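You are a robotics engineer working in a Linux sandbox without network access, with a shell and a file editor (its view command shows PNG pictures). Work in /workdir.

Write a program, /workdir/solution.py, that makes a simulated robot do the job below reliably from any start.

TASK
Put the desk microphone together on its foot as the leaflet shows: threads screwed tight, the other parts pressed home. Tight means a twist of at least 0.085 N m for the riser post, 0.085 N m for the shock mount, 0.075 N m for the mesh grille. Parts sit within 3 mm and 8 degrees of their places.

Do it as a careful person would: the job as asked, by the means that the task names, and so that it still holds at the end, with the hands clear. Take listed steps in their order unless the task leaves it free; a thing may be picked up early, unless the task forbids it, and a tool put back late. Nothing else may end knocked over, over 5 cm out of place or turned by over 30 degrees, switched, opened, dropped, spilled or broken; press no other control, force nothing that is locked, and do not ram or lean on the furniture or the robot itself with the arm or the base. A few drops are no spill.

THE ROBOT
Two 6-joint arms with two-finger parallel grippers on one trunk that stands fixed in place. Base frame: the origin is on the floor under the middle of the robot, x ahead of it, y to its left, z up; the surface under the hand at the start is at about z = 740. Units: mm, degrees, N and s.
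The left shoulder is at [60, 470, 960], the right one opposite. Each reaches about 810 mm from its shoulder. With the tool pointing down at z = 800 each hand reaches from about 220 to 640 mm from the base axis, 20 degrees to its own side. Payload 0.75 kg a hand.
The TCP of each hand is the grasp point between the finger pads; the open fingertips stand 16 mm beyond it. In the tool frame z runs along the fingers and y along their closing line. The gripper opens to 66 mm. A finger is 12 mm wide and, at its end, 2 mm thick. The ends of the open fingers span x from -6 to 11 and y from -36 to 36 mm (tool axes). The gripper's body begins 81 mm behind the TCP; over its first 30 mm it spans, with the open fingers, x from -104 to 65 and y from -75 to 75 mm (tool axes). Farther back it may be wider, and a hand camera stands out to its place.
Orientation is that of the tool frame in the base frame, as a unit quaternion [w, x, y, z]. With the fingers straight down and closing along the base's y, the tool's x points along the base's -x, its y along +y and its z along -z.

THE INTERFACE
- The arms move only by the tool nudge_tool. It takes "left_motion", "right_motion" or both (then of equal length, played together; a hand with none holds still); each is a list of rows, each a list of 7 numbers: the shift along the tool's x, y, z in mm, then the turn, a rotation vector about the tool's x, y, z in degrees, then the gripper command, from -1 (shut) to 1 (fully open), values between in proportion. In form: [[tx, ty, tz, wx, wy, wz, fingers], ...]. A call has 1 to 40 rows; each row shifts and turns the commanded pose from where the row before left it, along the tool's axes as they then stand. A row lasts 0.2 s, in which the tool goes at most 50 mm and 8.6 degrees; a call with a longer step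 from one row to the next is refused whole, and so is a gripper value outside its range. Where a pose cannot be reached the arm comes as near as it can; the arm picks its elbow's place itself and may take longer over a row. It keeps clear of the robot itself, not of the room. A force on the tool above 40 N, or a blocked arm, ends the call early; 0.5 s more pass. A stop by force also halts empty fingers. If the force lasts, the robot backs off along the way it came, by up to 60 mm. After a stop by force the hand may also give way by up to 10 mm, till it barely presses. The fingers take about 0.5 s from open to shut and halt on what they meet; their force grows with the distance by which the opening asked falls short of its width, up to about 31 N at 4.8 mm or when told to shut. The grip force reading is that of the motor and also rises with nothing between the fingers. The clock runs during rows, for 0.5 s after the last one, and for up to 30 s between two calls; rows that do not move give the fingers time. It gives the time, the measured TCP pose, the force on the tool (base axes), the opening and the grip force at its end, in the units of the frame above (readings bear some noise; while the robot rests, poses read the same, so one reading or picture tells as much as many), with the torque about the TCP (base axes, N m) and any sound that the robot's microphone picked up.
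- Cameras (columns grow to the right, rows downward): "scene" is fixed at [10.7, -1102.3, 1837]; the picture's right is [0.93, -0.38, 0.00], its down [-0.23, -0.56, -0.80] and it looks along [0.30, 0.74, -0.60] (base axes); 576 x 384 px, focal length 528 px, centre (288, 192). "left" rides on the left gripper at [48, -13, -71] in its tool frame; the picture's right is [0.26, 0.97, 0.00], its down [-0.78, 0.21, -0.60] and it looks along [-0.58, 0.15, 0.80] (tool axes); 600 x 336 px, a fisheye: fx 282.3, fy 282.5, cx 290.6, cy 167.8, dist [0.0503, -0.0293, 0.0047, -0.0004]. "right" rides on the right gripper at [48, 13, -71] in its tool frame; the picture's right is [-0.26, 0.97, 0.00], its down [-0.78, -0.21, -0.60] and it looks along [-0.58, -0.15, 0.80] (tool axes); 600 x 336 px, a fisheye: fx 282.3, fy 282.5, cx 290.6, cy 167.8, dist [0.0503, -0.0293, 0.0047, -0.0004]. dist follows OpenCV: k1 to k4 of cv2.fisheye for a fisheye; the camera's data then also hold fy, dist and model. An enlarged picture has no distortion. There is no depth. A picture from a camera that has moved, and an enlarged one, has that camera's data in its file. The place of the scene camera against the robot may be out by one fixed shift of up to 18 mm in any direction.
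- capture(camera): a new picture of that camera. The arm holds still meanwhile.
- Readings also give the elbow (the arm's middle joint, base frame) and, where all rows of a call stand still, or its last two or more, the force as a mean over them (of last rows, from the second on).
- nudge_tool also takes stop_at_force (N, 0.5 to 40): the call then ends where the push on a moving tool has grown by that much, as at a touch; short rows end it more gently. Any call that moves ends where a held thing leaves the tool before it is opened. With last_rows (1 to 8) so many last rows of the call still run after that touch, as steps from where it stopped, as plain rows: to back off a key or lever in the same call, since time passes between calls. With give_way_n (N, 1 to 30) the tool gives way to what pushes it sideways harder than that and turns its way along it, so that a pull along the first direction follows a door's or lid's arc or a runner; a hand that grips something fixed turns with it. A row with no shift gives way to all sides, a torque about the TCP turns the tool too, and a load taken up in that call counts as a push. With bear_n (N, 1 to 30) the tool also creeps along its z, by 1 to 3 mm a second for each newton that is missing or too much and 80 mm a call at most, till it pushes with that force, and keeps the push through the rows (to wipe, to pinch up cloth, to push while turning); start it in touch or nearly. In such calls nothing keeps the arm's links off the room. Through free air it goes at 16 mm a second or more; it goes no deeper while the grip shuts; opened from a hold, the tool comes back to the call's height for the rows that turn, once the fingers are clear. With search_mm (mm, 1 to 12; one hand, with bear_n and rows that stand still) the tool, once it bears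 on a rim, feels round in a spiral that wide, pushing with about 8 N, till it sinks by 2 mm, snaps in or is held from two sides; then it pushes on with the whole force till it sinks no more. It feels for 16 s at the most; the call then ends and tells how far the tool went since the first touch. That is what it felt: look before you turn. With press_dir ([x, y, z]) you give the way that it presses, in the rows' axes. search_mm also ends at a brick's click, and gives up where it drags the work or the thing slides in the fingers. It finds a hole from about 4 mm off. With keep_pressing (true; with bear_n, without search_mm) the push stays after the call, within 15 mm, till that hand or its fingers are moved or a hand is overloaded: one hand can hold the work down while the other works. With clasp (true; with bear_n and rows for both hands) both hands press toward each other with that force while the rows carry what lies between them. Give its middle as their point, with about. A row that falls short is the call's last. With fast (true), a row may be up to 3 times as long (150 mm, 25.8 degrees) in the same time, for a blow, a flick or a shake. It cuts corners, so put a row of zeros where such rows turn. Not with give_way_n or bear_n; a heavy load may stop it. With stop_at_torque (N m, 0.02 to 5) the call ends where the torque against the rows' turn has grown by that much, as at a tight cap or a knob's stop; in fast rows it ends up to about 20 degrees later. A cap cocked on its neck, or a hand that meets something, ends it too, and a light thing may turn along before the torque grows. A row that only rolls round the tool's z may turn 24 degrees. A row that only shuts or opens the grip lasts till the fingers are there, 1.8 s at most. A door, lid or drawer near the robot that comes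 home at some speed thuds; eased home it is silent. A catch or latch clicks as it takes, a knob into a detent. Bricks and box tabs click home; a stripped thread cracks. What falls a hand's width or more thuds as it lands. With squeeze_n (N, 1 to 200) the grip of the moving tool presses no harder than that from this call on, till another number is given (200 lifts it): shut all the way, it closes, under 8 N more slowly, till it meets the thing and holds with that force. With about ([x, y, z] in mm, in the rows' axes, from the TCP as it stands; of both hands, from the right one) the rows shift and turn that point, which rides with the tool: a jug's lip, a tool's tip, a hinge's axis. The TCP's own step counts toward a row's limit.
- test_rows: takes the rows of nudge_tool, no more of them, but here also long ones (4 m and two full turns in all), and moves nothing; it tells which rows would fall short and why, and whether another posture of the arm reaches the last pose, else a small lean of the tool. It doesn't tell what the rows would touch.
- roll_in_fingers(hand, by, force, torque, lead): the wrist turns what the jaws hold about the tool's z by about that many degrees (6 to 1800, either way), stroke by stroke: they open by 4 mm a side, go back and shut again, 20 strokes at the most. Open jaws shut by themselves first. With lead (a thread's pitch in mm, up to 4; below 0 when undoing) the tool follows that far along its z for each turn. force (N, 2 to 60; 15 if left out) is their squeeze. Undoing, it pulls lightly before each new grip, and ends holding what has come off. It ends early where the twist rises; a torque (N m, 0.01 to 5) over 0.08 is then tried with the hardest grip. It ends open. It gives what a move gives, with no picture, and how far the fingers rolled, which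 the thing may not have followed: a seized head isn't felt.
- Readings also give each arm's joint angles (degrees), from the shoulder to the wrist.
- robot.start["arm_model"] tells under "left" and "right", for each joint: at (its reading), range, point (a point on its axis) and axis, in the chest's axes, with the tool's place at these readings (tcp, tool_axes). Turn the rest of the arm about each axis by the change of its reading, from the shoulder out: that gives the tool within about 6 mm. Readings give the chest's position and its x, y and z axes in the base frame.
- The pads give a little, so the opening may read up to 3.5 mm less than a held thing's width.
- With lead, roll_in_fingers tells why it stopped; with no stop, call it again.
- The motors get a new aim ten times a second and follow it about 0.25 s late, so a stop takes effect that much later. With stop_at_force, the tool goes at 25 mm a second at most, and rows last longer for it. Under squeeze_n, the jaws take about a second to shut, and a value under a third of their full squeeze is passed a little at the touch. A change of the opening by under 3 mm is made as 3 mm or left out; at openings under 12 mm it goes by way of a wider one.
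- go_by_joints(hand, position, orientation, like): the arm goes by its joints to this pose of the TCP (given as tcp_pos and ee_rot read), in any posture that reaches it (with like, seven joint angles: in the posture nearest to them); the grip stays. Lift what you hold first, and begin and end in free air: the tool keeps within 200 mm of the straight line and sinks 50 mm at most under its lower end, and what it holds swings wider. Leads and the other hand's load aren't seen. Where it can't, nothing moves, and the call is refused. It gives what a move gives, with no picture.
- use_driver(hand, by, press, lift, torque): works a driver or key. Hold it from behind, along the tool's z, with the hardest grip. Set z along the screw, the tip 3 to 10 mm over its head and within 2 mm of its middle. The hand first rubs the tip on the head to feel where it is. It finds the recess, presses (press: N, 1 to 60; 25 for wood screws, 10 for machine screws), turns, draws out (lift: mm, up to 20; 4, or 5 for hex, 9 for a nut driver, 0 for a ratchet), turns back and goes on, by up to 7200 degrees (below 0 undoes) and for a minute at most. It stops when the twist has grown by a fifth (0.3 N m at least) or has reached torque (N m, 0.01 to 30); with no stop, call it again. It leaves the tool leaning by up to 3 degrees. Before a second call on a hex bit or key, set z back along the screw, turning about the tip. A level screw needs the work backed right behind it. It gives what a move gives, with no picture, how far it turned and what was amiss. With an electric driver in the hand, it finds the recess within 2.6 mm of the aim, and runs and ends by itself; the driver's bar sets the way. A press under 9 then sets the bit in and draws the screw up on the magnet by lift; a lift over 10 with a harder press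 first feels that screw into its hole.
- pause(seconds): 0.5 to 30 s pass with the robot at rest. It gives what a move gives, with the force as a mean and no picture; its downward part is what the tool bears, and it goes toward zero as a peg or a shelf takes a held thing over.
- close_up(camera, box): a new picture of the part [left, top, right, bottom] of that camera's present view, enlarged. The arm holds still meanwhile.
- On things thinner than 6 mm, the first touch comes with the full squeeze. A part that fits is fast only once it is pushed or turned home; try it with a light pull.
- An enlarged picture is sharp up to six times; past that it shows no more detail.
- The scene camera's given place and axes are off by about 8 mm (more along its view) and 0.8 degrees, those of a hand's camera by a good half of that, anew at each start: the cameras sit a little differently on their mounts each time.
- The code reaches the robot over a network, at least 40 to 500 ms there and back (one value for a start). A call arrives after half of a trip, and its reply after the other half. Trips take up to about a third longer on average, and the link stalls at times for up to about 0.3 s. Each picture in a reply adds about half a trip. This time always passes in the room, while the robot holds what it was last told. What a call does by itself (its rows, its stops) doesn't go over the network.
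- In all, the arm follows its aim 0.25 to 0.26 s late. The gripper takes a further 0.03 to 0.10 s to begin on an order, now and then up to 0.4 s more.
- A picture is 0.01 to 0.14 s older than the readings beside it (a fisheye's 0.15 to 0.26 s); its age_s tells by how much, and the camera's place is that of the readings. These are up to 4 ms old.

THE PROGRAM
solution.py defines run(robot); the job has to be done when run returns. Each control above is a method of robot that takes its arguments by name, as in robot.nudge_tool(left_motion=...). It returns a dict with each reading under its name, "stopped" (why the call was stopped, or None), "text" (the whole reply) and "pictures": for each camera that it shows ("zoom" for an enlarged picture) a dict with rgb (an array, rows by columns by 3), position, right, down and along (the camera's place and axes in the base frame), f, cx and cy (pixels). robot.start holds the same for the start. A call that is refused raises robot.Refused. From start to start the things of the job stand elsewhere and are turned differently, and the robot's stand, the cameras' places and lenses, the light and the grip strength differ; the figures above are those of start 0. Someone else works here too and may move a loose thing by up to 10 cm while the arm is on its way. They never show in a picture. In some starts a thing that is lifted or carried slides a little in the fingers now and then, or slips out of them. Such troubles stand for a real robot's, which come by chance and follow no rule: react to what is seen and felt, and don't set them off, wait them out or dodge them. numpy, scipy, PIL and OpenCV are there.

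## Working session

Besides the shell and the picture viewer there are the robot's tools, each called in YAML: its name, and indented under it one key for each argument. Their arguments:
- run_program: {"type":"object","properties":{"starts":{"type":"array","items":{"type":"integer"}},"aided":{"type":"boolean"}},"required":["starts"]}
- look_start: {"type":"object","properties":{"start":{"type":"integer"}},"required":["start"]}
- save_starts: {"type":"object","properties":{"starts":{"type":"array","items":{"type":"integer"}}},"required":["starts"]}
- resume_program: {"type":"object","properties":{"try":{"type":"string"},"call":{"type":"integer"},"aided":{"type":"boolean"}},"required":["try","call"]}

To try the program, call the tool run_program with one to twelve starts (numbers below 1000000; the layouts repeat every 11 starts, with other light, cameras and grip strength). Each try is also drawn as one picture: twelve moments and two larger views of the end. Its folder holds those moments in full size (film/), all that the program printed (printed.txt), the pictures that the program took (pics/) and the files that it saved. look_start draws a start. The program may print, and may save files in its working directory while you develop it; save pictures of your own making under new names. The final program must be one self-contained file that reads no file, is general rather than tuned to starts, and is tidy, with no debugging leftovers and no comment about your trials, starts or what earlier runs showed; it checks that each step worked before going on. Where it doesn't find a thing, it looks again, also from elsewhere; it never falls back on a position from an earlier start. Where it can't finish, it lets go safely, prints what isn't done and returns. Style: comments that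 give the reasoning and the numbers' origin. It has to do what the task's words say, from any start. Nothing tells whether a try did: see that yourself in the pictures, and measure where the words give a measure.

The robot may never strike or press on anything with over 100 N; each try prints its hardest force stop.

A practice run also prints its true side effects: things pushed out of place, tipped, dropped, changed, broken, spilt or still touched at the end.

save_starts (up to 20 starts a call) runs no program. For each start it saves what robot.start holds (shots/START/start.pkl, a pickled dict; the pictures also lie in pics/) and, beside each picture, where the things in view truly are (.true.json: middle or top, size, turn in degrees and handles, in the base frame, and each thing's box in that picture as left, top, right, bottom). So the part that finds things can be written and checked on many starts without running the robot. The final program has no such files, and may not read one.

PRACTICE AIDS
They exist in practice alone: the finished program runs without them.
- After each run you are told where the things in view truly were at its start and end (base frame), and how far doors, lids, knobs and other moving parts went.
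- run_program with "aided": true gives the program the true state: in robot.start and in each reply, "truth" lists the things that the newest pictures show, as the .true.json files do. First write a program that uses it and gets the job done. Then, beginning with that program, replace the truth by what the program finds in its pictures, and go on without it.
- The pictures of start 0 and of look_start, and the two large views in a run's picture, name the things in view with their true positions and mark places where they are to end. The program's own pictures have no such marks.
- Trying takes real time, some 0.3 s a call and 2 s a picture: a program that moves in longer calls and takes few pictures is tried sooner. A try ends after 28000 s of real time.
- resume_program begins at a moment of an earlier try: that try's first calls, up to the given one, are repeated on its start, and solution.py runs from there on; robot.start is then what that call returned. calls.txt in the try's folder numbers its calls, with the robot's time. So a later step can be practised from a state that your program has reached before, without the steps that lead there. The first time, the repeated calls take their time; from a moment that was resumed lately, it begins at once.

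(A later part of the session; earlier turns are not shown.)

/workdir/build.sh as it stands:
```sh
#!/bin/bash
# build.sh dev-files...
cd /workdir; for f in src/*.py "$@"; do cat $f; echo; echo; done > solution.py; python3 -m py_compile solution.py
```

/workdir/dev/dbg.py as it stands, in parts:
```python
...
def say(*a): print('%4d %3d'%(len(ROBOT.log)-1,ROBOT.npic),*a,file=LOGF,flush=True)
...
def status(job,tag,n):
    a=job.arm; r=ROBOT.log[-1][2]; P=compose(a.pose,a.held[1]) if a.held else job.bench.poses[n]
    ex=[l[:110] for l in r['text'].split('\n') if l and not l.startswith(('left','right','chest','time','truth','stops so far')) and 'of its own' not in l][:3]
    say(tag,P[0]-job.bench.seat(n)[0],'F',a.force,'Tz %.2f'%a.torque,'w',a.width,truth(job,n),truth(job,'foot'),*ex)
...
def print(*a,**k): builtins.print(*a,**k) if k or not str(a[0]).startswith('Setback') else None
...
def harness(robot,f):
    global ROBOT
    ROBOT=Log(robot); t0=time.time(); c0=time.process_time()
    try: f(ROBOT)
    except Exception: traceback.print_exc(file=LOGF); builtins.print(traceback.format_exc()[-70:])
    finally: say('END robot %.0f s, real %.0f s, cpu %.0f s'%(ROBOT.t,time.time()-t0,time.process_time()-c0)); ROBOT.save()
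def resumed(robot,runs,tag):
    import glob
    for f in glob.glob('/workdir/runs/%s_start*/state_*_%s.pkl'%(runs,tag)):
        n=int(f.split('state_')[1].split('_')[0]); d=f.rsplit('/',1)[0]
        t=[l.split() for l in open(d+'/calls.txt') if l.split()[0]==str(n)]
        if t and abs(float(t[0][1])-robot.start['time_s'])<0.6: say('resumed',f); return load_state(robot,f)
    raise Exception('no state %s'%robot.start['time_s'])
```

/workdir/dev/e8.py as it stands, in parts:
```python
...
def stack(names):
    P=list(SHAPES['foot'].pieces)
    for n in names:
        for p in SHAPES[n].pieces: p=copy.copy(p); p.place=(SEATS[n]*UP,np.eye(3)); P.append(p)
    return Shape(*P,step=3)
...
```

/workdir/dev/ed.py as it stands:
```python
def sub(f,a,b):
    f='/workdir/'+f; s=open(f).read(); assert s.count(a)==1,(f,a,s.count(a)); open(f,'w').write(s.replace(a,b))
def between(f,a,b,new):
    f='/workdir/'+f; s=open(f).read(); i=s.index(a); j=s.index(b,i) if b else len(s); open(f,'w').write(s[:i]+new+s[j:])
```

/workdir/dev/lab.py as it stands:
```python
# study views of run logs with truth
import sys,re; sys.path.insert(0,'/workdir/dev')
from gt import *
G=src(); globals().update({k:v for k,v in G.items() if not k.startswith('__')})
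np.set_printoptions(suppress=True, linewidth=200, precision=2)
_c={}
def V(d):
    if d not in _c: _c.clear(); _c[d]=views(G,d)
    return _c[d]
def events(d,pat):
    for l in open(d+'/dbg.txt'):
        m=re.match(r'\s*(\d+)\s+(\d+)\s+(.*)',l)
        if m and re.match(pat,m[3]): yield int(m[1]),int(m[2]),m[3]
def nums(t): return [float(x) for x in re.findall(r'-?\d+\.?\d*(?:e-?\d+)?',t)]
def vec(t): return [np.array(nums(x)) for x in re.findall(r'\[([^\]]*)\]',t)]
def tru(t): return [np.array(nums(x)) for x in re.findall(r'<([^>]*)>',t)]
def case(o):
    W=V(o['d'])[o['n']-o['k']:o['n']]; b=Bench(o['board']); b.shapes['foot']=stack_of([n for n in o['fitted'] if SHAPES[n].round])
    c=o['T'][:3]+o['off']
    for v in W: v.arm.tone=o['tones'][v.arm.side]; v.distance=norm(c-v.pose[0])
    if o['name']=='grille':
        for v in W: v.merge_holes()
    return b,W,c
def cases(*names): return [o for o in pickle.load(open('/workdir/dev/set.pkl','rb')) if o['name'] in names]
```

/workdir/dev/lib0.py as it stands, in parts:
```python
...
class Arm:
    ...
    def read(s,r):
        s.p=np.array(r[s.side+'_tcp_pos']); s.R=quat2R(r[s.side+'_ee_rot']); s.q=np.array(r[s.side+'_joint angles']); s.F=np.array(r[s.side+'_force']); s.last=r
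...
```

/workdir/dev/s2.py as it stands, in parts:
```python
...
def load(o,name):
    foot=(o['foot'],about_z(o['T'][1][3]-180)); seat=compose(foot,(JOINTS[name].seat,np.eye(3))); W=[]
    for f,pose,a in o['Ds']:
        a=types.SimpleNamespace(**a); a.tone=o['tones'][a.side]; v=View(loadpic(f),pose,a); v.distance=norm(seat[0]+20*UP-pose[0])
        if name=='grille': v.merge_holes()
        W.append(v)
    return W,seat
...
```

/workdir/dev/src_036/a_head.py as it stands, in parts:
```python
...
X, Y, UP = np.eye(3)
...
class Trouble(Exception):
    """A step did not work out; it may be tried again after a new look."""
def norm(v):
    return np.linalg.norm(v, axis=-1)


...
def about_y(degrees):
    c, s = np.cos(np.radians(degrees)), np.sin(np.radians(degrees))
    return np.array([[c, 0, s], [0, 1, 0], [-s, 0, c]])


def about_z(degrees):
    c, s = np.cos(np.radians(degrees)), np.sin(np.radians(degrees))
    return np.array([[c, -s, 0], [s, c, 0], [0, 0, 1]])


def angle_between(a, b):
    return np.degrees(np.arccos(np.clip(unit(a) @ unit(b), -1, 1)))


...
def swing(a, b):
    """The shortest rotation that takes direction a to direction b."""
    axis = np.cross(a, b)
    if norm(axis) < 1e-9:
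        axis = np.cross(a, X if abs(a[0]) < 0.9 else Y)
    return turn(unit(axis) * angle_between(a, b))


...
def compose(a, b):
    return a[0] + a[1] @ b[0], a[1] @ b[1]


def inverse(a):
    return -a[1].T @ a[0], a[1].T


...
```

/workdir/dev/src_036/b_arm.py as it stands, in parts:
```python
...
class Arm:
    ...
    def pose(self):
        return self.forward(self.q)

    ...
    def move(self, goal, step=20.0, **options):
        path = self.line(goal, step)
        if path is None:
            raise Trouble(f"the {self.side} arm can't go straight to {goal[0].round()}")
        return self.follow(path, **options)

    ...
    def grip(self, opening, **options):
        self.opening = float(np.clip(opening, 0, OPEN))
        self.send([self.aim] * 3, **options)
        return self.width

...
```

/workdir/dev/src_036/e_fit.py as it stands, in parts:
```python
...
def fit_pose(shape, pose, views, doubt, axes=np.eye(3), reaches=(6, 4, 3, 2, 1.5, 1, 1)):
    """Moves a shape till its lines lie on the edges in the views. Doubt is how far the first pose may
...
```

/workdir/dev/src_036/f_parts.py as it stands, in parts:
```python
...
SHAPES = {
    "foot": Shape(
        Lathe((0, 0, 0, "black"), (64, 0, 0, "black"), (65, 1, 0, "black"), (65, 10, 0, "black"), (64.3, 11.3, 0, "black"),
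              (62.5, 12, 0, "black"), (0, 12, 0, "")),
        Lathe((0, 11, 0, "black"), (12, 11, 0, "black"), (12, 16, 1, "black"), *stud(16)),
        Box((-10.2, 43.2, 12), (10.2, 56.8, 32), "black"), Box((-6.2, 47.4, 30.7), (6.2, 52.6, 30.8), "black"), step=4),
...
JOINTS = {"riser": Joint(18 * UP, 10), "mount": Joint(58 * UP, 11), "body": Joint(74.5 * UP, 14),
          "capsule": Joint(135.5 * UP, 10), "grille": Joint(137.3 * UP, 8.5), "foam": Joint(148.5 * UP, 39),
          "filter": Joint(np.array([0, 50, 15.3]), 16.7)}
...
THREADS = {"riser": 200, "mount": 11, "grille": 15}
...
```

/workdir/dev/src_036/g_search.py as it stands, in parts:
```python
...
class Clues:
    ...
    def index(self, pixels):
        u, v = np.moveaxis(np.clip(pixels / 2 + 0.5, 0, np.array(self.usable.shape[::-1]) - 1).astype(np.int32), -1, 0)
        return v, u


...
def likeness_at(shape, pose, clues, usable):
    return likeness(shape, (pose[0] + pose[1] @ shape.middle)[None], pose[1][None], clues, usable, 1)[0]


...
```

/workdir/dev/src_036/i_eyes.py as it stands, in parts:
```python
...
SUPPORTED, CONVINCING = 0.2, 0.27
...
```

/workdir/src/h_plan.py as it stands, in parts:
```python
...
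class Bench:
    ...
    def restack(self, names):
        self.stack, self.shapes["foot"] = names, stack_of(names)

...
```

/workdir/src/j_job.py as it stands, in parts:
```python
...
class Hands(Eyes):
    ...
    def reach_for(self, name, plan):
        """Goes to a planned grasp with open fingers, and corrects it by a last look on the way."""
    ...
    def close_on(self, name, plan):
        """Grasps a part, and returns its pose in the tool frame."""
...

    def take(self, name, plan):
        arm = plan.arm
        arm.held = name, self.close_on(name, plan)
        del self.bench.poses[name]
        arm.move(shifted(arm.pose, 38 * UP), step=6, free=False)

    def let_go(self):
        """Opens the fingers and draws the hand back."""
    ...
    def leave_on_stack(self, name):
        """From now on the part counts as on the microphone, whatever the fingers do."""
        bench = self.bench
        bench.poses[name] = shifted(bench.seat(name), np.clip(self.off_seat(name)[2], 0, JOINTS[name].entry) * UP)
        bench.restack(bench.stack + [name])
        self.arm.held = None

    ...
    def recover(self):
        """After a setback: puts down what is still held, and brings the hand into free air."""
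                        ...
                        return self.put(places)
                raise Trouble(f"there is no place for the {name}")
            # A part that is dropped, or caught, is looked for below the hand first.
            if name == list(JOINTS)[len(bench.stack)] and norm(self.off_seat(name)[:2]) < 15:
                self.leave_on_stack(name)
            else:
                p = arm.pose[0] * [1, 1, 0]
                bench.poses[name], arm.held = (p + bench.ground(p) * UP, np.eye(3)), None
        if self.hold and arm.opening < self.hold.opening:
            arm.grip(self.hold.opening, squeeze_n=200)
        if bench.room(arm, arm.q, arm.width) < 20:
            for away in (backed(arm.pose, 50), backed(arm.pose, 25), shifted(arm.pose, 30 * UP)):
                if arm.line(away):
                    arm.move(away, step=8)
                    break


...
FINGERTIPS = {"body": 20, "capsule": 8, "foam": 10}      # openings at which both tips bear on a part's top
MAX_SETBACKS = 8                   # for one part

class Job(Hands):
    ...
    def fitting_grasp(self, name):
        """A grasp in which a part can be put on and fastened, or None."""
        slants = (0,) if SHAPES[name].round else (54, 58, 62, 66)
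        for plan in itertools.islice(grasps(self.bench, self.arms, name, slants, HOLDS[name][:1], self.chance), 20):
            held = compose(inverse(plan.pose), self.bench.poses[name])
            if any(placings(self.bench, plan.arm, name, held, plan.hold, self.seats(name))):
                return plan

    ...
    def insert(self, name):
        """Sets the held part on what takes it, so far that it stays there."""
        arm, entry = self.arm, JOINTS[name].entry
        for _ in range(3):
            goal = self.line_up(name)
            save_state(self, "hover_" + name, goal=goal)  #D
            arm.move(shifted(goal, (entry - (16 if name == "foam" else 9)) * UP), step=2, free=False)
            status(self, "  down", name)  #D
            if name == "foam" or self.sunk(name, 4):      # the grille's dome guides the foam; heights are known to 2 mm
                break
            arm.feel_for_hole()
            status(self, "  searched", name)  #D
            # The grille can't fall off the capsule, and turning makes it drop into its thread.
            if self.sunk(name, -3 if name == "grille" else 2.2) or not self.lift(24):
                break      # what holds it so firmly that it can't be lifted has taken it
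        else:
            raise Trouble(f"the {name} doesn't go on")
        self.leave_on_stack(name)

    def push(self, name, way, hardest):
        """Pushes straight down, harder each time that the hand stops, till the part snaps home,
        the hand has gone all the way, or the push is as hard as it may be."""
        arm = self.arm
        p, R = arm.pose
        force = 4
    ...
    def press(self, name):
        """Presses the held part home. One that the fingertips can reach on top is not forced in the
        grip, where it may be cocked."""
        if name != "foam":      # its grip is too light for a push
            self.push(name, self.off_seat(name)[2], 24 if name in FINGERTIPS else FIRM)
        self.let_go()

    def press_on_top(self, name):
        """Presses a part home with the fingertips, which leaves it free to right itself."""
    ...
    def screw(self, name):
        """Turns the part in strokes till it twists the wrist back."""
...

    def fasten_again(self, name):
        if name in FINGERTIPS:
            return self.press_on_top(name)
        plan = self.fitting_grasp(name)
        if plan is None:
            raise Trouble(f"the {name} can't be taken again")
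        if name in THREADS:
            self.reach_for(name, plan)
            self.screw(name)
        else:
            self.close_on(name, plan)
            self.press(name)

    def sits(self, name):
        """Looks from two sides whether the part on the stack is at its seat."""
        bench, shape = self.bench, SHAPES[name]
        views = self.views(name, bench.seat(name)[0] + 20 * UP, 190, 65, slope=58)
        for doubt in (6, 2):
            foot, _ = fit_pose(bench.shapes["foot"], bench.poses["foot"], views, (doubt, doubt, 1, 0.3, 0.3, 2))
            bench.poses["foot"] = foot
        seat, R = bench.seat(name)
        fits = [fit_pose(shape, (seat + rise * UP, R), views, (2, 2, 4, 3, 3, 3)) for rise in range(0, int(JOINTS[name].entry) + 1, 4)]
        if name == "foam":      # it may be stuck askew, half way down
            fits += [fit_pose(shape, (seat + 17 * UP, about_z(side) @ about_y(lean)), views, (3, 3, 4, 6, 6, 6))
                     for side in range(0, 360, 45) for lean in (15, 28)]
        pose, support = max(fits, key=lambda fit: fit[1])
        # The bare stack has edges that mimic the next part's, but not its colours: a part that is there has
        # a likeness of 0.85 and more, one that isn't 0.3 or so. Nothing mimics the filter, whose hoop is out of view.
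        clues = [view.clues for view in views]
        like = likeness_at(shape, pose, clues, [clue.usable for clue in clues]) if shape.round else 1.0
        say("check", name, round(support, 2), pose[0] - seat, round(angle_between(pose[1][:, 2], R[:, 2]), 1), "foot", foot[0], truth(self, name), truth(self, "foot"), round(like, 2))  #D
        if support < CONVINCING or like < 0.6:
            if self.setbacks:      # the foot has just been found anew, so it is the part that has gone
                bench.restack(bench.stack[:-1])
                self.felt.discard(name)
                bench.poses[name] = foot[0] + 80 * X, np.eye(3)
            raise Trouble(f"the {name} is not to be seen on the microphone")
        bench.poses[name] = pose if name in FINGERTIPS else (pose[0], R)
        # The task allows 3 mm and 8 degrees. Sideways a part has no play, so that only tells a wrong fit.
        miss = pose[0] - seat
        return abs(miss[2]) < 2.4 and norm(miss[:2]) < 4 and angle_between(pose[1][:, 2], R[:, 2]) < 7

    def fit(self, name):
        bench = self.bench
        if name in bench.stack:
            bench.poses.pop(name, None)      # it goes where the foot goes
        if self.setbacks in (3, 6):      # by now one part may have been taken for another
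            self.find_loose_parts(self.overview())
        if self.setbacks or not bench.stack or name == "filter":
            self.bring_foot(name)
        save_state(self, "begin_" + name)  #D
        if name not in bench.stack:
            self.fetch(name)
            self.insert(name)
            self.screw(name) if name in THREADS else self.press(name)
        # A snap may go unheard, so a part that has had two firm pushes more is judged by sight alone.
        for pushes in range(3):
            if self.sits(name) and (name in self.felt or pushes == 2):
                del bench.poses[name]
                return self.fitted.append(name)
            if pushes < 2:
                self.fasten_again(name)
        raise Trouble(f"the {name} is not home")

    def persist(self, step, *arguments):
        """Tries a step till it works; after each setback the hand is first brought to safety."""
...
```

```bash
cd /workdir; cat > dev/lean_test.py <<'EOF'
import sys; sys.path.insert(0,'/workdir/dev')
from lab import *
import glob,time
names=list(JOINTS)
def trial(name,seat,W):
    shape=SHAPES[name]; entry=JOINTS[name].entry; R=np.eye(3)
    clues=[v.clues for v in W]; us=[c.usable for c in clues]
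    st=max([fit_pose(shape,(seat+r*UP,R),W,(2,2,4,3,3,3)) for r in range(0,int(entry)+1,4)],key=lambda f:f[1])
    t0=time.time()
    le=max([fit_pose(shape,(seat+share*entry*UP,about_z(side)@about_y(lean)),W,(3,3,4,6,6,6)) for side in range(0,360,40) for lean,share in ((12,0.4),(24,0.55),(36,0.85))],key=lambda f:f[1])
    f=lambda x:'%.2f like %.2f off %s t%2.0f'%(x[1],likeness_at(shape,x[0],clues,us),(x[0][0]-seat).round(0),angle_between(x[0][1][:,2],UP))
    return f(st)+' | '+f(le)+' %.1fs'%(time.time()-t0)
for d in sys.argv[1:]:
    A=pickle.load(open(glob.glob(d+'/state_*')[0],'rb'))[0]; tones={a['side']:a['tone'] for a in A}
    seen=set()
    for call,n,t in events(d,'check '):
        name=t.split()[1]
        if name=='filter': continue
        foot=vec(t)[1]; T=tru(t); good=float(t.split()[2])>0.3 and T[0][4]<5
        if good and name in seen: continue
        if good: seen.add(name)
        W=V(d)[n-2:n]
        for v in W: v.arm.tone=tones[v.arm.side]; v.distance=190
        print(d[-11:],call,name,'true',T[0],trial(name,foot+JOINTS[name].seat,W),flush=True)
        nx=names[names.index(name)+1]
        if good and nx!='filter': print('      ABSENT',nx,trial(nx,foot+JOINTS[nx].seat,W),flush=True)
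EOF
(python3 dev/lean_test.py runs/037_start{68,71,72,74} > /tmp/l1.txt 2>&1 &  python3 dev/lean_test.py runs/037_start{73,75,76,77} > /tmp/l2.txt 2>&1; wait); cat /tmp/l1.txt /tmp/l2.txt | sed 's/\.\([] ]\)/\1/g; s/  */ /g' | cut -c1-170
```

```text
037_start68 235 riser true [301 0 784 88 0] 0.63 like 0.95 off [-0 0 0] t 0 | 0.35 like 0.64 off [-1 1 2] t 9 1.7s
 ABSENT mount 0.08 like 0.28 off [-1 -0 8] t 1 | 0.13 like 0.37 off [-2 2 6] t22 2.2s
037_start68 296 mount true [296 -7 822 71 0] 0.53 like 1.10 off [ 2 -1 1] t 0 | 0.31 like 0.87 off [ 1 -1 4] t13 2.6s
 ABSENT body 0.29 like 0.19 off [ 2 1 15] t 2 | 0.22 like 0.05 off [ 0 -0 11] t37 1.5s
037_start68 517 body true [297 -11 849 -69 0] 0.71 like 0.91 off [0 1 0] t 0 | 0.23 like 0.39 off [-0 -1 6] t13 1.7s
 ABSENT capsule 0.23 like 0.22 off [ 1 -0 8] t 2 | 0.35 like 0.31 off [ 0 -1 8] t36 1.4s
037_start68 567 capsule true [293 -19 896 96 38] 0.13 like 0.08 off [-1 1 -1] t 1 | 0.54 like 1.04 off [ 1 -1 8] t36 1.5s
037_start71 166 riser true [ 312 -5 790 -125 20] 0.19 like 0.42 off [ 0 -1 -3] t 1 | 0.45 like 0.59 off [-1 1 7] t25 1.9s
037_start71 406 riser true [304 -1 784 -13 0] 0.66 like 0.98 off [-0 0 0] t 0 | 0.30 like 0.47 off [-0 2 3] t12 1.9s
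 ABSENT mount 0.10 like 0.19 off [ 0 -0 3] t 0 | 0.28 like 0.33 off [-1 -0 8] t38 2.7s
037_start71 497 mount true [ 298 -1 817 -110 0] 0.68 like 1.23 off [-0 -0 0] t 0 | 0.37 like 1.04 off [0 0 1] t 7 2.5s
 ABSENT body 0.23 like 0.11 off [ 0 -1 13] t 1 | 0.19 like 0.09 off [ 1 -1 14] t38 1.8s
037_start71 792 body true [298 0 849 11 0] 0.69 like 0.91 off [-0 0 -0] t 0 | 0.27 like 0.30 off [ 3 -0 13] t40 1.9s
 ABSENT capsule 0.36 like 0.29 off [-0 0 8] t 2 | 0.32 like 0.13 off [-0 0 8] t36 1.7s
037_start71 884 capsule true [298 0 892 172 1] 0.64 like 1.25 off [-0 0 1] t 0 | 0.61 like 1.24 off [ 1 -1 1] t 4 2.1s
 ABSENT grille 0.18 like 0.41 off [1 0 1] t 2 | 0.28 like 0.43 off [-1 2 5] t19 2.2s
037_start71 1028 grille true [298 0 903 83 0] 0.62 like 1.00 off [-0 0 0] t 0 | 0.53 like 0.90 off [0 1 2] t 8 2.1s
 ABSENT foam 0.20 like -0.20 off [ 1 1 28] t 0 | 0.31 like 0.05 off [ 1 -0 32] t35 2.5s
037_start71 1063 foam true [298 0 920 168 0] 0.61 like 1.05 off [-0 0 1] t 0 | 0.18 like 0.61 off [ 2 1 14] t10 2.1s
037_start72 166 riser true [318 8 790 -45 17] 0.18 like 0.09 off [0 1 8] t 1 | 0.65 like 0.81 off [-0 -0 7] t17 1.7s
037_start74 235 riser true [ 299 11 784 -136 0] 0.65 like 0.95 off [-0 0 0] t 0 | 0.30 like 0.48 off [1 1 3] t11 1.7s
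 ABSENT mount 0.12 like 0.15 off [ 1 -1 0] t 1 | 0.19 like 0.17 off [ 2 -0 9] t35 2.3s
037_start74 346 mount true [296 13 817 -71 0] 0.77 like 1.26 off [-0 0 0] t 0 | 0.33 like 0.85 off [1 2 3] t12 2.4s
 ABSENT body 0.22 like 0.20 off [0 0 2] t 1 | 0.31 like 0.31 off [ 0 -1 8] t27 1.6s
037_start74 440 body true [300 15 852 52 10] 0.20 like 0.34 off [ 0 -1 12] t 1 | 0.67 like 0.94 off [-1 -1 3] t10 1.6s
037_start73 196 riser true [ 127 -125 56 170 90] 0.13 like 0.37 off [ 0 -1 4] t 1 | 0.16 like 0.37 off [ 2 -0 6] t14 1.7s
037_start75 199 riser true [295 -13 784 143 0] 0.40 like 0.86 off [-0 -0 1] t 2 | 0.31 like 0.54 off [1 0 4] t10 1.7s
 ABSENT mount 0.12 like 0.23 off [-0 1 3] t 0 | 0.14 like 0.22 off [-2 1 4] t10 2.5s
037_start75 305 mount true [ 293 -12 817 -176 0] 0.75 like 1.18 off [-0 0 0] t 0 | 0.36 like 0.73 off [-1 0 3] t15 2.7s
 ABSENT body 0.26 like 0.06 off [-0 0 13] t 1 | 0.21 like 0.09 off [-1 0 13] t39 1.5s
037_start75 355 body true [293 -12 849 2 0] 0.50 like 0.89 off [ 0 0 -1] t 1 | 0.28 like 0.47 off [ 5 3 14] t42 1.6s
 ABSENT capsule 0.30 like 0.22 off [0 1 7] t 2 | 0.32 like 0.28 off [1 0 6] t24 1.4s
037_start75 394 capsule true [ 553 66 761 -117 91] 0.12 like 0.04 off [-0 0 8] t 1 | 0.17 like 0.13 off [-1 0 8] t38 1.4s
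037_start75 528 capsule true [292 -12 893 37 2] 0.67 like 1.27 off [-1 0 2] t 1 | 0.58 like 1.27 off [-1 -1 2] t 4 1.5s
 ABSENT grille 0.21 like 0.41 off [0 0 1] t 1 | 0.25 like 0.49 off [-2 0 5] t22 1.5s
037_start75 692 grille true [ 295 -12 903 -108 0] 0.50 like 1.05 off [-1 1 1] t 0 | 0.43 like 0.86 off [-1 2 4] t 8 1.5s
 ABSENT foam 0.16 like -0.00 off [ 1 -1 32] t 0 | 0.18 like 0.03 off [ 0 -1 34] t38 1.6s
037_start75 735 foam true [295 -12 920 128 0] 0.52 like 1.00 off [0 1 1] t 0 | 0.17 like 0.56 off [-0 0 16] t 7 1.6s
037_start76 240 riser true [ 313 2 784 -120 0] 0.59 like 1.02 off [ 0 0 -0] t 0 | 0.33 like 0.67 off [2 0 2] t10 1.7s
 ABSENT mount 0.05 like 0.14 off [-0 -1 0] t 1 | 0.09 like 0.16 off [ 0 -0 4] t12 2.5s
037_start76 329 mount true [ 312 2 817 -138 0] 0.81 like 1.16 off [-0 0 0] t 0 | 0.40 like 1.00 off [0 1 1] t 4 3.1s
 ABSENT body 0.17 like 0.13 off [-0 0 14] t 1 | 0.15 like 0.07 off [ 0 -1 10] t35 2.1s
037_start76 404 body true [ 312 2 849 -101 0] 0.61 like 0.92 off [ 0 0 -0] t 0 | 0.23 like 0.41 off [-0 -0 3] t10 2.3s
 ABSENT capsule 0.26 like 0.23 off [-0 -0 8] t 1 | 0.27 like 0.15 off [-0 1 7] t26 1.9s
037_start76 469 capsule true [311 1 895 82 7] 0.69 like 1.17 off [-0 0 3] t 5 | 0.73 like 1.18 off [1 1 4] t 8 1.7s
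037_start76 486 capsule true [312 2 890 82 0] 0.76 like 1.28 off [-0 1 -2] t 0 | 0.71 like 1.27 off [ 0 1 -1] t 1 1.8s
 ABSENT grille 0.33 like 0.48 off [1 0 1] t 3 | 0.28 like 0.42 off [-0 0 4] t12 1.6s
037_start76 766 grille true [ 312 2 903 -152 0] 0.57 like 1.06 off [-0 0 0] t 0 | 0.50 like 0.96 off [1 0 2] t 8 1.7s
 ABSENT foam 0.22 like -0.04 off [ 0 -0 36] t 0 | 0.22 like 0.02 off [ 0 -0 34] t37 1.7s
037_start76 885 foam true [312 2 920 179 0] 0.57 like 1.05 off [0 0 2] t 0 | 0.14 like 0.49 off [ 0 -1 14] t 8 1.6s
037_start77 222 riser true [304 2 784 -36 0] 0.69 like 0.96 off [-0 0 0] t 0 | 0.35 like 0.53 off [-1 1 3] t10 2.0s
 ABSENT mount 0.13 like 0.15 off [ 0 -0 3] t 1 | 0.17 like 0.25 off [1 1 4] t12 2.2s
037_start77 316 mount true [302 2 817 88 0] 0.78 like 1.20 off [-0 0 0] t 0 | 0.37 like 1.02 off [0 1 1] t 7 2.3s
 ABSENT body 0.26 like 0.14 off [ 0 0 14] t 2 | 0.20 like 0.20 off [-3 -0 9] t25 1.6s
037_start77 390 body true [ 302 2 849 -113 0] 0.70 like 0.95 off [-0 0 -0] t 0 | 0.23 like 0.43 off [ 1 -4 14] t41 1.6s
 ABSENT capsule 0.28 like 0.15 off [ 1 -0 8] t 2 | 0.31 like 0.25 off [-1 1 7] t21 1.4s
037_start77 490 capsule true [303 2 893 121 2] 0.78 like 1.23 off [-0 1 1] t 2 | 0.76 like 1.22 off [-0 0 2] t 3 1.4s
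 ABSENT grille 0.25 like 0.41 off [0 0 0] t 1 | 0.24 like 0.44 off [0 0 7] t33 1.3s
037_start77 630 grille true [302 2 903 -77 0] 0.60 like 1.09 off [-1 0 1] t 0 | 0.53 like 1.09 off [0 0 1] t 4 1.3s
 ABSENT foam 0.25 like -0.01 off [ 1 1 32] t 0 | 0.21 like 0.03 off [ 4 1 32] t34 1.3s
037_start77 736 foam true [299 4 932 85 8] 0.59 like 1.02 off [ 0 0 13] t 7 | 0.66 like 1.03 off [ 0 0 13] t 8 1.3s
037_start77 753 foam true [302 2 919 84 0] 0.74 like 1.12 off [-0 1 1] t 0 | 0.24 like 0.61 off [-1 1 15] t10 1.2s
```

```bash
cd /workdir; cat > /tmp/e1.py <<'EOF'
exec(open('/workdir/dev/ed.py').read())
f='src/j_job.py'
sub(f,'''        arm.held = name, self.close_on(name, plan)
        del self.bench.poses[name]
''','''        arm.held = name, self.close_on(name, plan)
        del bench.poses[name]
        if name in bench.stack:
            bench.restack(bench.stack[:-1])
''')
sub(f,'''    def take(self, name, plan):
        arm = plan.arm
''','''    def take(self, name, plan):
        bench, arm = self.bench, plan.arm
''')
sub(f,'''        if self.hold and arm.opening < self.hold.opening:
            arm.grip(self.hold.opening, squeeze_n=200)
''','''        if self.hold and arm.opening < self.hold.opening:      # the fingers may have shut on something wider
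            arm.grip(max(self.hold.opening, arm.width + 10), squeeze_n=200)
''')
sub(f,'''MAX_SETBACKS = 8 ''','''ASKEW = 7.0                        # degrees: the task allows 8
MAX_SETBACKS = 8 ''')
sub(f,'''            raise Trouble(f"the {name} doesn't go on")
        self.leave_on_stack(name)
''','''            raise Trouble(f"the {name} doesn't go on")
        # On a stud, the rubbing may swing a part in the fingers; the hand turns it upright about its lower end.
        p, R = compose(arm.pose, arm.held[1])
        if name in ("riser", "mount") and angle_between(R[:, 2], UP) > ASKEW:
            arm.move(compose((p - 3 * UP, swing(R[:, 2], UP) @ R), inverse(arm.held[1])), step=2, free=False)
            status(self, "  righted", name)  #D
        self.leave_on_stack(name)
''')
between(f,'''    def fasten_again(self, name):''','''    def sits(self, name):''','''    def put_on(self, name):
        self.insert(name)
        self.screw(name) if name in THREADS else self.press(name)

    def fasten_again(self, name):
        """Presses or turns a part that is not home once more. One that is cocked would only jam,
        so it is taken off and put on anew; the foam alone rights itself under a push."""
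        cocked = name != "foam" and name not in self.felt and angle_between(self.bench.poses[name][1][:, 2], UP) > ASKEW
        plan = self.fitting_grasp(name) if cocked or name not in FINGERTIPS else None
        if plan is None and name in FINGERTIPS:
            self.press_on_top(name)
        elif plan is None:
            raise Trouble(f"the {name} can't be taken again")
        elif cocked:
            self.take(name, plan)
            self.put_on(name)
        elif name in THREADS:
            self.reach_for(name, plan)
            self.screw(name)
        else:
            self.close_on(name, plan)
            self.press(name)

''')
sub(f,'''        bench, shape = self.bench, SHAPES[name]
        views = self.views(name, bench.seat''','''        bench, shape, entry = self.bench, SHAPES[name], JOINTS[name].entry
        views = self.views(name, bench.seat''')
sub(f,'''for rise in range(0, int(JOINTS[name].entry) + 1, 4)]
        if name == "foam":      # it may be stuck askew, half way down
            fits += [fit_pose(shape, (seat + 17 * UP, about_z(side) @ about_y(lean)), views, (3, 3, 4, 6, 6, 6))
                     for side in range(0, 360, 45) for lean in (15, 28)]
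''','''for rise in range(0, int(entry) + 1, 4)]
        if shape.round:      # it may be stuck askew, the higher the more it leans
            fits += [fit_pose(shape, (seat + share * entry * UP, about_z(side) @ about_y(lean)), views, (3, 3, 4, 6, 6, 6))
                     for side in range(0, 360, 40) for lean, share in ((13, 0.4), (25, 0.5), (36, 0.85))]
''')
sub(f,'''        # The bare stack has edges that mimic the next part's, but not its colours: a part that is there has
        # a likeness of 0.85 and more, one that isn't 0.3 or so. Nothing mimics the filter, whose hoop is out of view.
''','''        # The bare stack has edges that mimic the next part's, but not its colours. Support and likeness add up to more
        # than 1 for a part that is there, and to 0.8 at most for one that isn't. Nothing mimics the filter.
''')
sub(f,'''        if support < CONVINCING or like < 0.6:''','''        if support < CONVINCING or support + like < 0.92:''')
sub(f,'''        bench.poses[name] = pose if name in FINGERTIPS else (pose[0], R)
        # The task allows 3 mm and 8 degrees. Sideways a part has no play, so that only tells a wrong fit.
        miss = pose[0] - seat
        return abs(miss[2]) < 2.4 and norm(miss[:2]) < 4 and angle_between(pose[1][:, 2], R[:, 2]) < 7
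''','''        miss, upright = pose[0] - seat, angle_between(pose[1][:, 2], R[:, 2]) < ASKEW
        bench.poses[name] = pose if name in FINGERTIPS or shape.round and not upright else (pose[0], R)
        # The task allows 3 mm. Sideways a part has no play, so that only tells a wrong fit.
        return abs(miss[2]) < 2.4 and norm(miss[:2]) < 4 and upright
''')
sub(f,'''            self.insert(name)
            self.screw(name) if name in THREADS else self.press(name)
        # A snap''','''            self.put_on(name)
        # A snap''')
EOF
python3 /tmp/e1.py; grep -n "def sits" -B3 -A34 src/j_job.py | cut -c1-170; ls runs/037_start{68,71,72,74}/state_* | xargs -n1 basename | tr '\n' ' '
```

```text
478-            self.close_on(name, plan)
479-            self.press(name)
480-
481:    def sits(self, name):
482-        """Looks from two sides whether the part on the stack is at its seat."""
483-        bench, shape, entry = self.bench, SHAPES[name], JOINTS[name].entry
484-        views = self.views(name, bench.seat(name)[0] + 20 * UP, 190, 65, slope=58)
485-        for doubt in (6, 2):
486-            foot, _ = fit_pose(bench.shapes["foot"], bench.poses["foot"], views, (doubt, doubt, 1, 0.3, 0.3, 2))
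487-            bench.poses["foot"] = foot
488-        seat, R = bench.seat(name)
489-        fits = [fit_pose(shape, (seat + rise * UP, R), views, (2, 2, 4, 3, 3, 3)) for rise in range(0, int(entry) + 1, 4)]
490-        if shape.round:      # it may be stuck askew, the higher the more it leans
491-            fits += [fit_pose(shape, (seat + share * entry * UP, about_z(side) @ about_y(lean)), views, (3, 3, 4, 6, 6, 6))
492-                     for side in range(0, 360, 40) for lean, share in ((13, 0.4), (25, 0.5), (36, 0.85))]
493-        pose, support = max(fits, key=lambda fit: fit[1])
494-        # The bare stack has edges that mimic the next part's, but not its colours. Support and likeness add up to more
495-        # than 1 for a part that is there, and to 0.8 at most for one that isn't. Nothing mimics the filter.
496-        clues = [view.clues for view in views]
497-        like = likeness_at(shape, pose, clues, [clue.usable for clue in clues]) if shape.round else 1.0
498-        say("check", name, round(support, 2), pose[0] - seat, round(angle_between(pose[1][:, 2], R[:, 2]), 1), "foot", foot[0], truth(self, name), truth(self, "foot")
499-        if support < CONVINCING or support + like < 0.92:
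500-            if self.setbacks:      # the foot has just been found anew, so it is the part that has gone
501-                bench.restack(bench.stack[:-1])
502-                self.felt.discard(name)
503-                bench.poses[name] = foot[0] + 80 * X, np.eye(3)
504-            raise Trouble(f"the {name} is not to be seen on the microphone")
505-        miss, upright = pose[0] - seat, angle_between(pose[1][:, 2], R[:, 2]) < ASKEW
506-        bench.poses[name] = pose if name in FINGERTIPS or shape.round and not upright else (pose[0], R)
507-        # The task allows 3 mm. Sideways a part has no play, so that only tells a wrong fit.
508-        return abs(miss[2]) < 2.4 and norm(miss[:2]) < 4 and upright
509-
510-    def fit(self, name):
511-        bench = self.bench
512-        if name in bench.stack:
513-            bench.poses.pop(name, None)      # it goes where the foot goes
514-        if self.setbacks in (3, 6):      # by now one part may have been taken for another
515-            self.find_loose_parts(self.overview())
state_122_begin_riser.pkl state_168_hover_riser.pkl state_235_begin_mount.pkl state_265_hover_mount.pkl state_292_begin_mount.pkl state_373_begin_body.pkl state_400_begin_body.pkl state_437_begin_body.pkl state_501_hover_body.pkl state_517_begin_capsule.pkl state_541_begin_capsule.pkl state_563_begin_capsule.pkl state_598_begin_capsule.pkl state_647_begin_capsule.pkl state_696_begin_capsule.pkl state_771_begin_capsule.pkl state_791_begin_capsule.pkl state_810_begin_capsule.pkl state_1028_begin_foam.pkl state_1056_hover_foam.pkl state_1079_begin_filter.pkl state_1120_begin_filter.pkl state_147_hover_riser.pkl state_162_begin_riser.pkl state_171_begin_riser.pkl state_248_begin_riser.pkl state_301_begin_riser.pkl state_346_hover_riser.pkl state_406_begin_mount.pkl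 state_436_hover_mount.pkl state_497_begin_body.pkl state_517_begin_body.pkl state_561_begin_body.pkl state_632_begin_body.pkl state_682_begin_body.pkl state_776_hover_body.pkl state_792_begin_capsule.pkl state_867_hover_capsule.pkl state_895_begin_grille.pkl state_956_hover_grille.pkl state_98_begin_riser.pkl state_146_hover_riser.pkl state_162_begin_riser.pkl state_171_begin_riser.pkl state_250_begin_riser.pkl state_303_begin_riser.pkl state_354_begin_riser.pkl state_387_begin_riser.pkl state_440_begin_riser.pkl state_497_begin_riser.pkl state_96_begin_riser.pkl state_121_begin_riser.pkl state_169_hover_riser.pkl state_235_begin_mount.pkl state_259_begin_mount.pkl state_293_hover_mount.pkl state_342_begin_mount.pkl state_375_begin_body.pkl state_436_begin_body.pkl state_445_begin_body.pkl state_516_begin_body.pkl state_563_begin_body.pkl state_610_begin_body.pkl state_681_begin_body.pkl state_728_begin_body.pkl state_775_begin_body.pkl 
```

```bash
cd /workdir; cat > dev/askew.py <<'EOF'
def main(robot):
    for tag in ('hover_riser','begin_riser','begin_body','begin_capsule'):
        try: job,kw=resumed(robot,'037',tag); break
        except Exception: pass
    name=tag.split('_')[1]
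    if 'hover' in tag:
        old=job.line_up
        def once(n): del job.line_up; return kw['goal']
        job.line_up=once
        try: job.put_on(name)
        except Trouble as t: say('TROUBLE',t); job.recover()
    job.persist(job.fit,name); job.persist(job.park)
def run(robot): harness(robot,main)
EOF
./build.sh dev/log.py dev/dbg.py dev/askew.py
```

```text
(no output)
```

resume_program:
  try: "037_start72"
  call: 162
  aided: true

```text
start 72: the program ran to its end; ended at 543 s after 110 calls; force stops 0; side effects: none; picture: runs/038_start72/film.png
truly, at the start (base frame, mm): stand foot middle [442.0, 11.0, 763.0], turned -5.0 degrees; riser post middle [520.0, -171.0, 758.0], turned 107.0 degrees; shock mount middle [483.0, 160.0, 767.0], turned 145.0 degrees; microphone body middle [644.0, 7.0, 767.0], turned -147.0 degrees; microphone capsule middle [577.0, -209.0, 763.0], turned -11.0 degrees; mesh grille middle [447.0, -274.0, 768.0], turned 120.0 degrees; foam windscreen middle [541.0, -337.0, 770.0], turned -153.0 degrees; pop filter middle [650.0, -176.0, 765.0], turned -1.0 degrees; beige project board middle [574.0, -57.0, 750.0], turned -91.0 degrees; microphone leaflet middle [833.0, -188.0, 873.0], turned -87.0 degrees
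truly, at the end (base frame, mm): stand foot middle [312.0, 6.0, 756.0], turned 34.0 degrees; riser post middle [312.0, 6.0, 784.0], turned 0.0 degrees; shock mount middle [482.0, 160.0, 767.0], turned 145.0 degrees; microphone body middle [643.0, 7.0, 767.0], turned -147.0 degrees; microphone capsule middle [577.0, -209.0, 763.0], turned -11.0 degrees; mesh grille middle [447.0, -274.0, 768.0], turned 120.0 degrees; foam windscreen middle [541.0, -337.0, 770.0], turned -153.0 degrees; pop filter middle [650.0, -176.0, 765.0], turned -1.0 degrees; teal t-shirt middle [580.0, 670.0, 742.0], its own corners (two of the hem, then the upper outer ends) [[213.0, 919.0, 742.0], [213.0, 421.0, 742.0], [763.0, 308.0, 741.0], [762.0, 1032.0, 741.0]], the middle of its top edge [893.0, 670.0, 742.0], 100% lying open
```

resume_program:
  try: "037_start71"
  call: 147
  aided: true

```text
start 71: the program ran to its end; ended at 687 s after 154 calls; force stops 3, the hardest at 52 N; side effects: guest grille is still touched; picture: runs/039_start71/film.png
truly, at the start (base frame, mm): stand foot middle [429.0, 42.0, 763.0], turned 140.0 degrees; riser post middle [592.0, 307.0, 758.0], turned -104.0 degrees; shock mount middle [471.0, 256.0, 767.0], turned -42.0 degrees; microphone body middle [664.0, 230.0, 767.0], turned 110.0 degrees; microphone capsule middle [483.0, 177.0, 763.0], turned -126.0 degrees; mesh grille middle [549.0, -122.0, 768.0], turned 115.0 degrees; foam windscreen middle [421.0, -159.0, 775.0], turned 120.0 degrees; pop filter middle [643.0, -48.0, 765.0], turned 0.0 degrees; beige project board middle [565.0, 70.0, 750.0], turned -90.0 degrees
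truly, at the end (base frame, mm): stand foot middle [308.0, 3.0, 756.0], turned 37.0 degrees; riser post middle [244.0, -71.0, 750.0], turned -6.0 degrees; shock mount middle [471.0, 256.0, 767.0], turned -42.0 degrees; microphone body middle [664.0, 230.0, 767.0], turned 110.0 degrees; microphone capsule middle [483.0, 177.0, 763.0], turned -126.0 degrees; mesh grille middle [287.0, -224.0, 760.0], turned -124.0 degrees; foam windscreen middle [421.0, -158.0, 775.0], turned 118.0 degrees; pop filter middle [643.0, -48.0, 765.0], turned 0.0 degrees; beige project board middle [565.0, 70.0, 750.0], turned -90.0 degrees
se Trouble("too many setbacks")
<run_path>.Trouble: too many setbacks
```

```bash
cd /workdir; cut -c1-230 runs/038_start72/dbg.txt | head -40; echo; cut -c1-230 runs/039_start71/dbg.txt | head -90
```

```text
   0   0 resumed /workdir/runs/037_start72/state_162_begin_riser.pkl
   0   0 STATE begin_riser 162
   4   2 check riser 0.66 [-0.19 -0.32  6.72] 16.6 foot [309.39   3.72 739.15] <318 8 790 y-45 t17> <313 3 756 y35 t0> 0.79
   4   2 take riser left [ 55.57  42.46  78.84  19.47  53.6  -74.88] 0.4 [ 0.  0. 27.]
   6   3   confirm riser 0.75 [-1.63 -0.27 -0.5 ] [0.16 0.25 0.95]
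   9   3   at [ 0.01  0.18 -0.36] [-3.   6.1  4.1]
  10   3   width 18.9
  13   4   in hand riser [0.78, 0.17, 0.62, 0.39, 0.45, 0.37, 0.15, 0.25, 0.22, 0.18, 0.78] [ 3.16 -0.48  4.74] [-0.01  0.01 -1.  ] was [3.5  0.   4.12] [ 0. -0. -1.] 18.9
  20   7   confirm foot 0.62 [-1.13  0.09  0.06] [0.01 0.   1.  ]
  30   7   hover 18.0 [-2.12  1.24 -0.61] [62.07 45.81 67.59 -0.6  65.74  2.14]
  39   7   hover 14 [-0.15  0.01  1.43] [62.05 46.38 67.74 -0.25 65.55  2.65]
  39   7 STATE hover_riser 201
  40   7   down [ 2.66 -0.43 10.21] F [ 0.8 -0.3 14.2] Tz -0.02 w 18.9 <316 3 796 y14 t0> <313 2 756 y35 t0>
  41   8   in hand riser [0.75, 0.59, 0.4, 0.33, 0.31, 0.27, 0.18, 0.26, 0.29, 0.26, 0.75] [ 3.07 -0.57  4.66] [-0.03  0.01 -1.  ] was [ 3.16 -0.48  4.74] [-0.01  0.01 -1.  ] 18.9
  41   8   sunk? [ 2.45 -0.13 10.53] F [ 0.8 -0.3 14.2] Tz -0.02 w 18.9 <316 3 796 y14 t0> <313 2 756 y35 t0>
  43   8   searched [-0.15  0.72  1.61] F [-1.9  4.  -4.4] Tz 0.03 w 18.9 <313 3 789 y17 t0> <313 3 756 y35 t0>
  44   9   in hand riser [0.54, 0.62, 0.34, 0.34, 0.28, 0.21, 0.33, 0.39, 0.33, 0.31, 0.62] [ 2.73 -0.8   0.92] [-0.04  0.01 -1.  ] was [ 3.07 -0.57  4.66] [-0.03  0.01 -1.  ] 18.9
  44   9   sunk? [0.25 0.53 5.54] F [-1.9  4.  -4.4] Tz 0.03 w 18.9 <313 3 789 y17 t0> <313 3 756 y35 t0>
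  48  10   confirm riser 0.58 [ 0.08  1.9  -1.14] [ 0.   -0.01  1.  ]
  51  10   width 18.9
  54  10   stroke 269 False 3.7 [-1.35  1.01  3.41] F [-3.   7.9 -1.4] Tz -0.08 w 18.9 <313 4 788 y107 t0> <313 4 756 y35 t0>
  58  11   confirm riser 0.62 [ 0.86 -0.85 -0.87] [0. 0. 1.]
  62  11   width 18.9
  65  11   stroke 270 False 2.2 [-0.85  0.68  1.78] F [-5.3  9.3 -0.5] Tz -0.08 w 18.9 <313 5 787 y-164 t0> <313 5 756 y35 t0>
  69  12   confirm riser 0.61 [ 1.08 -0.08 -0.39] [-0.  0.  1.]
  72  12   width 18.9
  75  12   stroke 270 False 2.8 [-1.25  0.49  0.55] F [-1.9  2.1  3.3] Tz -0.06 w 18.9 <313 5 785 y-72 t0> <313 5 756 y35 t0>
  79  13   confirm riser 0.59 [ 0.99  0.22 -0.3 ] [ 0. -0.  1.]
  84  13   width 18.9
  87  13   stroke 270 False 3.2 [-1.56  1.09 -0.55] F [-3.8  5.5  1.3] Tz -0.12 w 18.9 <313 5 784 y18 t0> <313 5 756 y34 t0>
  91  14   confirm riser 0.63 [ 0.28 -0.09 -0.29] [ 0. -0.  1.]
  94  14   width 18.9
  97  14   stroke 20 True 2.9 [ 0.3   0.46 -0.93] F [ 0.1 -1.  -0.3] Tz 0.18 w 19.1 <312 6 784 y1 t0> <312 6 756 y34 t0> stopped in row 3 (left hand): the torque grew by the amount asked; the commanded pose is now the measured one
 102  14   twist 0.121 <312 6 784 y0 t0>
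 109  16 check riser 0.63 [-0.22  0.29  0.18] 0.6 foot [307.85   7.14 739.34] <312 6 784 y0 t0> <312 6 756 y34 t0> 0.91
 110  16 END robot 543 s, real 318 s, cpu 8 s

   0   0 resumed /workdir/runs/037_start72/state_146_hover_riser.pkl
   0   0 STATE hover_riser 146
   1   0   down [  19.29 -517.34  254.1 ] F [-0.4  0.3  3.4] Tz -0.06 w 0.0 <308 2 799 y-117 t0> <308 3 756 y37 t0>
   2   1   in hand riser [0.24, 0.2, 0.1, 0.15, 0.16, 0.16, 0.18, 0.35, 0.14, 0.26, 0.51] [ 8.92  0.26 -3.82] [ 0.36  0.   -0.93] was [1.41 0.28 2.94] [ 0.01  0.   -1.  ] 0.0
   2   1   sunk? [  19.94 -517.86  263.4 ] F [-0.4  0.3  3.4] Tz -0.06 w 0.0 <308 2 799 y-117 t0> <308 3 756 y37 t0>
   4   1   searched [  19.37 -518.55  181.78] F [ 1.5 -0.4  1.2] Tz 0.03 w 0.0 <308 1 798 y-117 t0> <308 3 756 y37 t0>
   5   2   in hand riser [0.63, 0.0, 0.58, 0.15, 0.37, 0.34, 0.45, 0.0, 0.06, 0.07, 0.63] [ 8.86  0.32 -3.59] [ 0.36 -0.   -0.93] was [ 8.92  0.26 -3.82] [ 0.36  0.   -0.93] 0.0
   5   2   sunk? [  19.37 -518.76  181.9 ] F [ 1.5 -0.4  1.2] Tz 0.03 w 0.0 <308 1 798 y-117 t0> <308 3 756 y37 t0>
   7   2 TROUBLE the right arm was stopped: out of reach
  11   2 TROUBLE the left arm was stopped: out of reach
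  17   4 study foot 1.03 0.34 [300.88   3.06 744.06] [ 0.03 -0.06  1.  ] -55 <309 3 756 y37 t0>
  17   4 STATE begin_riser 163
  22   6 study riser 0.16 0.1 [417.75 -64.87 750.13] [-0.06 -1.   -0.07] -48 <244 -71 750 y-6 t90>
  28   9   searched riser 160 0.73 [ 519.24 -118.08  776.89] <244 -71 750 y-6 t90>
  32  11 study riser 0.79 0.45 [ 515.25 -120.19  770.65] [ 0.91  0.25 -0.33] -37 <244 -71 750 y-6 t90>
  32  11 take riser right [35.73 48.47 73.75  4.67 34.34 23.64] 3.4 [ 0.  0. 27.]
  34  12   confirm riser 0.4 [-0.68  0.19  0.02] [ 0.91  0.24 -0.33]
  36  12   at [ -4.26  -4.62 -16.22] [-11.6  -9.1  14.8]
  36  12 TROUBLE the fingers don't get round the riser
  43  14 study foot 0.99 0.36 [302.26   2.94 744.37] [-0.08 -0.05  1.  ] -55 <309 3 756 y37 t0>
  43  14 STATE begin_riser 189
  48  16 study riser 0.57 0.38 [ 511.89 -111.12  755.81] [ 0.63 -0.69  0.35] 86 <244 -71 750 y-6 t90>
  48  16 take riser right [33.4  63.51 41.33  7.31 76.64 79.44] 0.7 [ 0.  0. 27.]
  50  17   confirm riser 0.22 [-0.72 -0.15 -0.19] [ 0.62 -0.7   0.36]
  57  17   at [ -2.62  -3.39 -19.47] [ 0.1 -1.1 22.1]
  57  17 TROUBLE the fingers don't get round the riser
  84  29 found foot 0.72 [296.32   2.86 750.27] [-0.04  0.02  1.  ] <309 3 756 y37 t0>
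  84  29 found foam 0.51 [ 416.   -161.43  770.57] [0.71 0.66 0.23] <421 -159 775 y120 t11>
  84  29 found filter 0.78 [640.75 -83.43 759.52] [-0.1  -0.99  0.03] <643 -48 765 y0 t90>
  84  29 found mount 0.87 [470.43 255.39 766.9 ] [-0.03 -0.24  0.97] <471 256 767 y-42 t0>
  84  29 found body 0.79 [663.55 221.14 761.15] [0.96 0.28 0.04] <664 230 767 y110 t90>
  84  29 found capsule 0.81 [484.17 176.23 769.09] [ 0.11 -0.01  0.99] <483 177 763 y-126 t0>
  84  29 found grille 0.72 [ 348.52 -116.88  764.47] [ 0.76 -0.35 -0.55] <327 -521 1050 y97 t80>
  84  29 found riser 0.68 [ 274.9  -246.92  768.05] [-0.25  0.13 -0.96] <244 -71 750 y-6 t90>
  88  31 study foot 0.97 0.4 [298.14   6.92 745.12] [-0.02  0.    1.  ] -56 <309 3 756 y37 t0>
  88  31 STATE begin_riser 234
  93  33 study riser 0.84 0.37 [ 261.81 -221.43  751.6 ] [ 0.64 -0.74  0.23] -164 <244 -71 750 y-6 t90>
  93  33 take riser right [ 34.42  24.82 125.36  30.06  39.1   59.78] 1.4 [ 0.  0. 27.]
  95  34   confirm riser 0.35 [ 0.37 -0.09  0.23] [ 0.65 -0.73  0.23]
  97  34 TROUBLE the right arm was stopped: stopped in row 6 (right hand): the force on the tool passed its limit at 52 N (the readings are from after the stop); the commanded pose is now the measured one
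 104  36 study foot 0.94 0.27 [309.24   2.86 746.73] [0.13 0.04 0.99] -70 <309 3 756 y37 t0>
 109  38 study grille 0.83 0.52 [ 355.58 -113.67  798.61] [ 0.34 -0.28 -0.9 ] -91 <353 -96 834 y101 t67>
 115  41   searched grille 160 0.87 [ 330.16 -118.38  768.35] <282 -183 943 y-175 t57>
 119  43 study grille 0.79 0.5 [ 337.38 -119.62  801.95] [ 0.35 -0.04 -0.93] -94 <334 -98 838 y102 t68>
 119  43   searched grille 160 0.86 [ 371.64 -137.25  761.09] <334 -98 838 y102 t68>
 123  45 study grille 0.85 0.45 [ 380.3  -112.37  767.33] [-0.38 -0.9  -0.21] -79 <405 -163 825 y48 t102>
 123  45 take foot right [59.42 41.2  83.8  -5.73 49.39 43.05] 1.6 [0, 50, 24]
 125  46   confirm foot 0.26 [ 0.08 -0.82  0.12] [0.13 0.04 0.99]
 135  46 TROUBLE the right arm was stopped: stopped in row 8 (right hand): the force on the tool passed its limit at 40 N (the readings are from after the stop); the commanded pose is now the measured one
 142  48 study foot 0.92 0.34 [310.28   4.37 742.9 ] [ 0.02 -0.02  1.  ] -62 <308 3 756 y37 t0>
 142  48 STATE begin_riser 288
 147  50 study riser 0.82 0.41 [ 307.38 -242.87  753.06] [-0.77  0.63 -0.07] 136 <244 -71 750 y-6 t90>
 147  50 take riser right [  44.25   23.83  123.52   10.52   34.14 -105.42] 2.3 [ 0.  0. 27.]
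 149  51   confirm riser 0.27 [-2.17  1.52 -0.28] [-0.77  0.63 -0.07]
 154  51 TROUBLE the right arm was stopped: stopped in row 7 (right hand): the force on the tool passed its limit at 42 N (the readings are from after the stop); the commanded pose is now the measured one
Traceback (most recent call last):
  File "solution.py", line 2299, in harness
    try: f(ROBOT)
         ~^^^^^^^
  File "solution.py", line 2322, in main
    job.persist(job.fit,name); job.persist(job.park)
    ~~~~~~~~~~~^^^^^^^^^^^^^^
  File "solution.py", line 2215, in persist
    raise Trouble("too many setbacks")
<run_path>.Trouble: too many setbacks
 154  51 END robot 687 s, real 716 s, cpu 54 s
```

```bash
cd /workdir; python3 - <<'EOF'
exec(open('/workdir/dev/ed.py').read())
sub('dev/dbg.py',"if t and abs(float(t[0][1])-robot.start['time_s'])<0.6: say(","if t and abs(float(t[0][1])-robot.start['time_s'])<0.6 and all(abs(a['reading']-np.delete(robot.start[a['side']+'_joint angles'],2)).max()<0.6 for a in pickle.load(open(f,'rb'))[0]): say(")
EOF
./build.sh dev/log.py dev/dbg.py dev/askew.py
```

```text
(no output)
```

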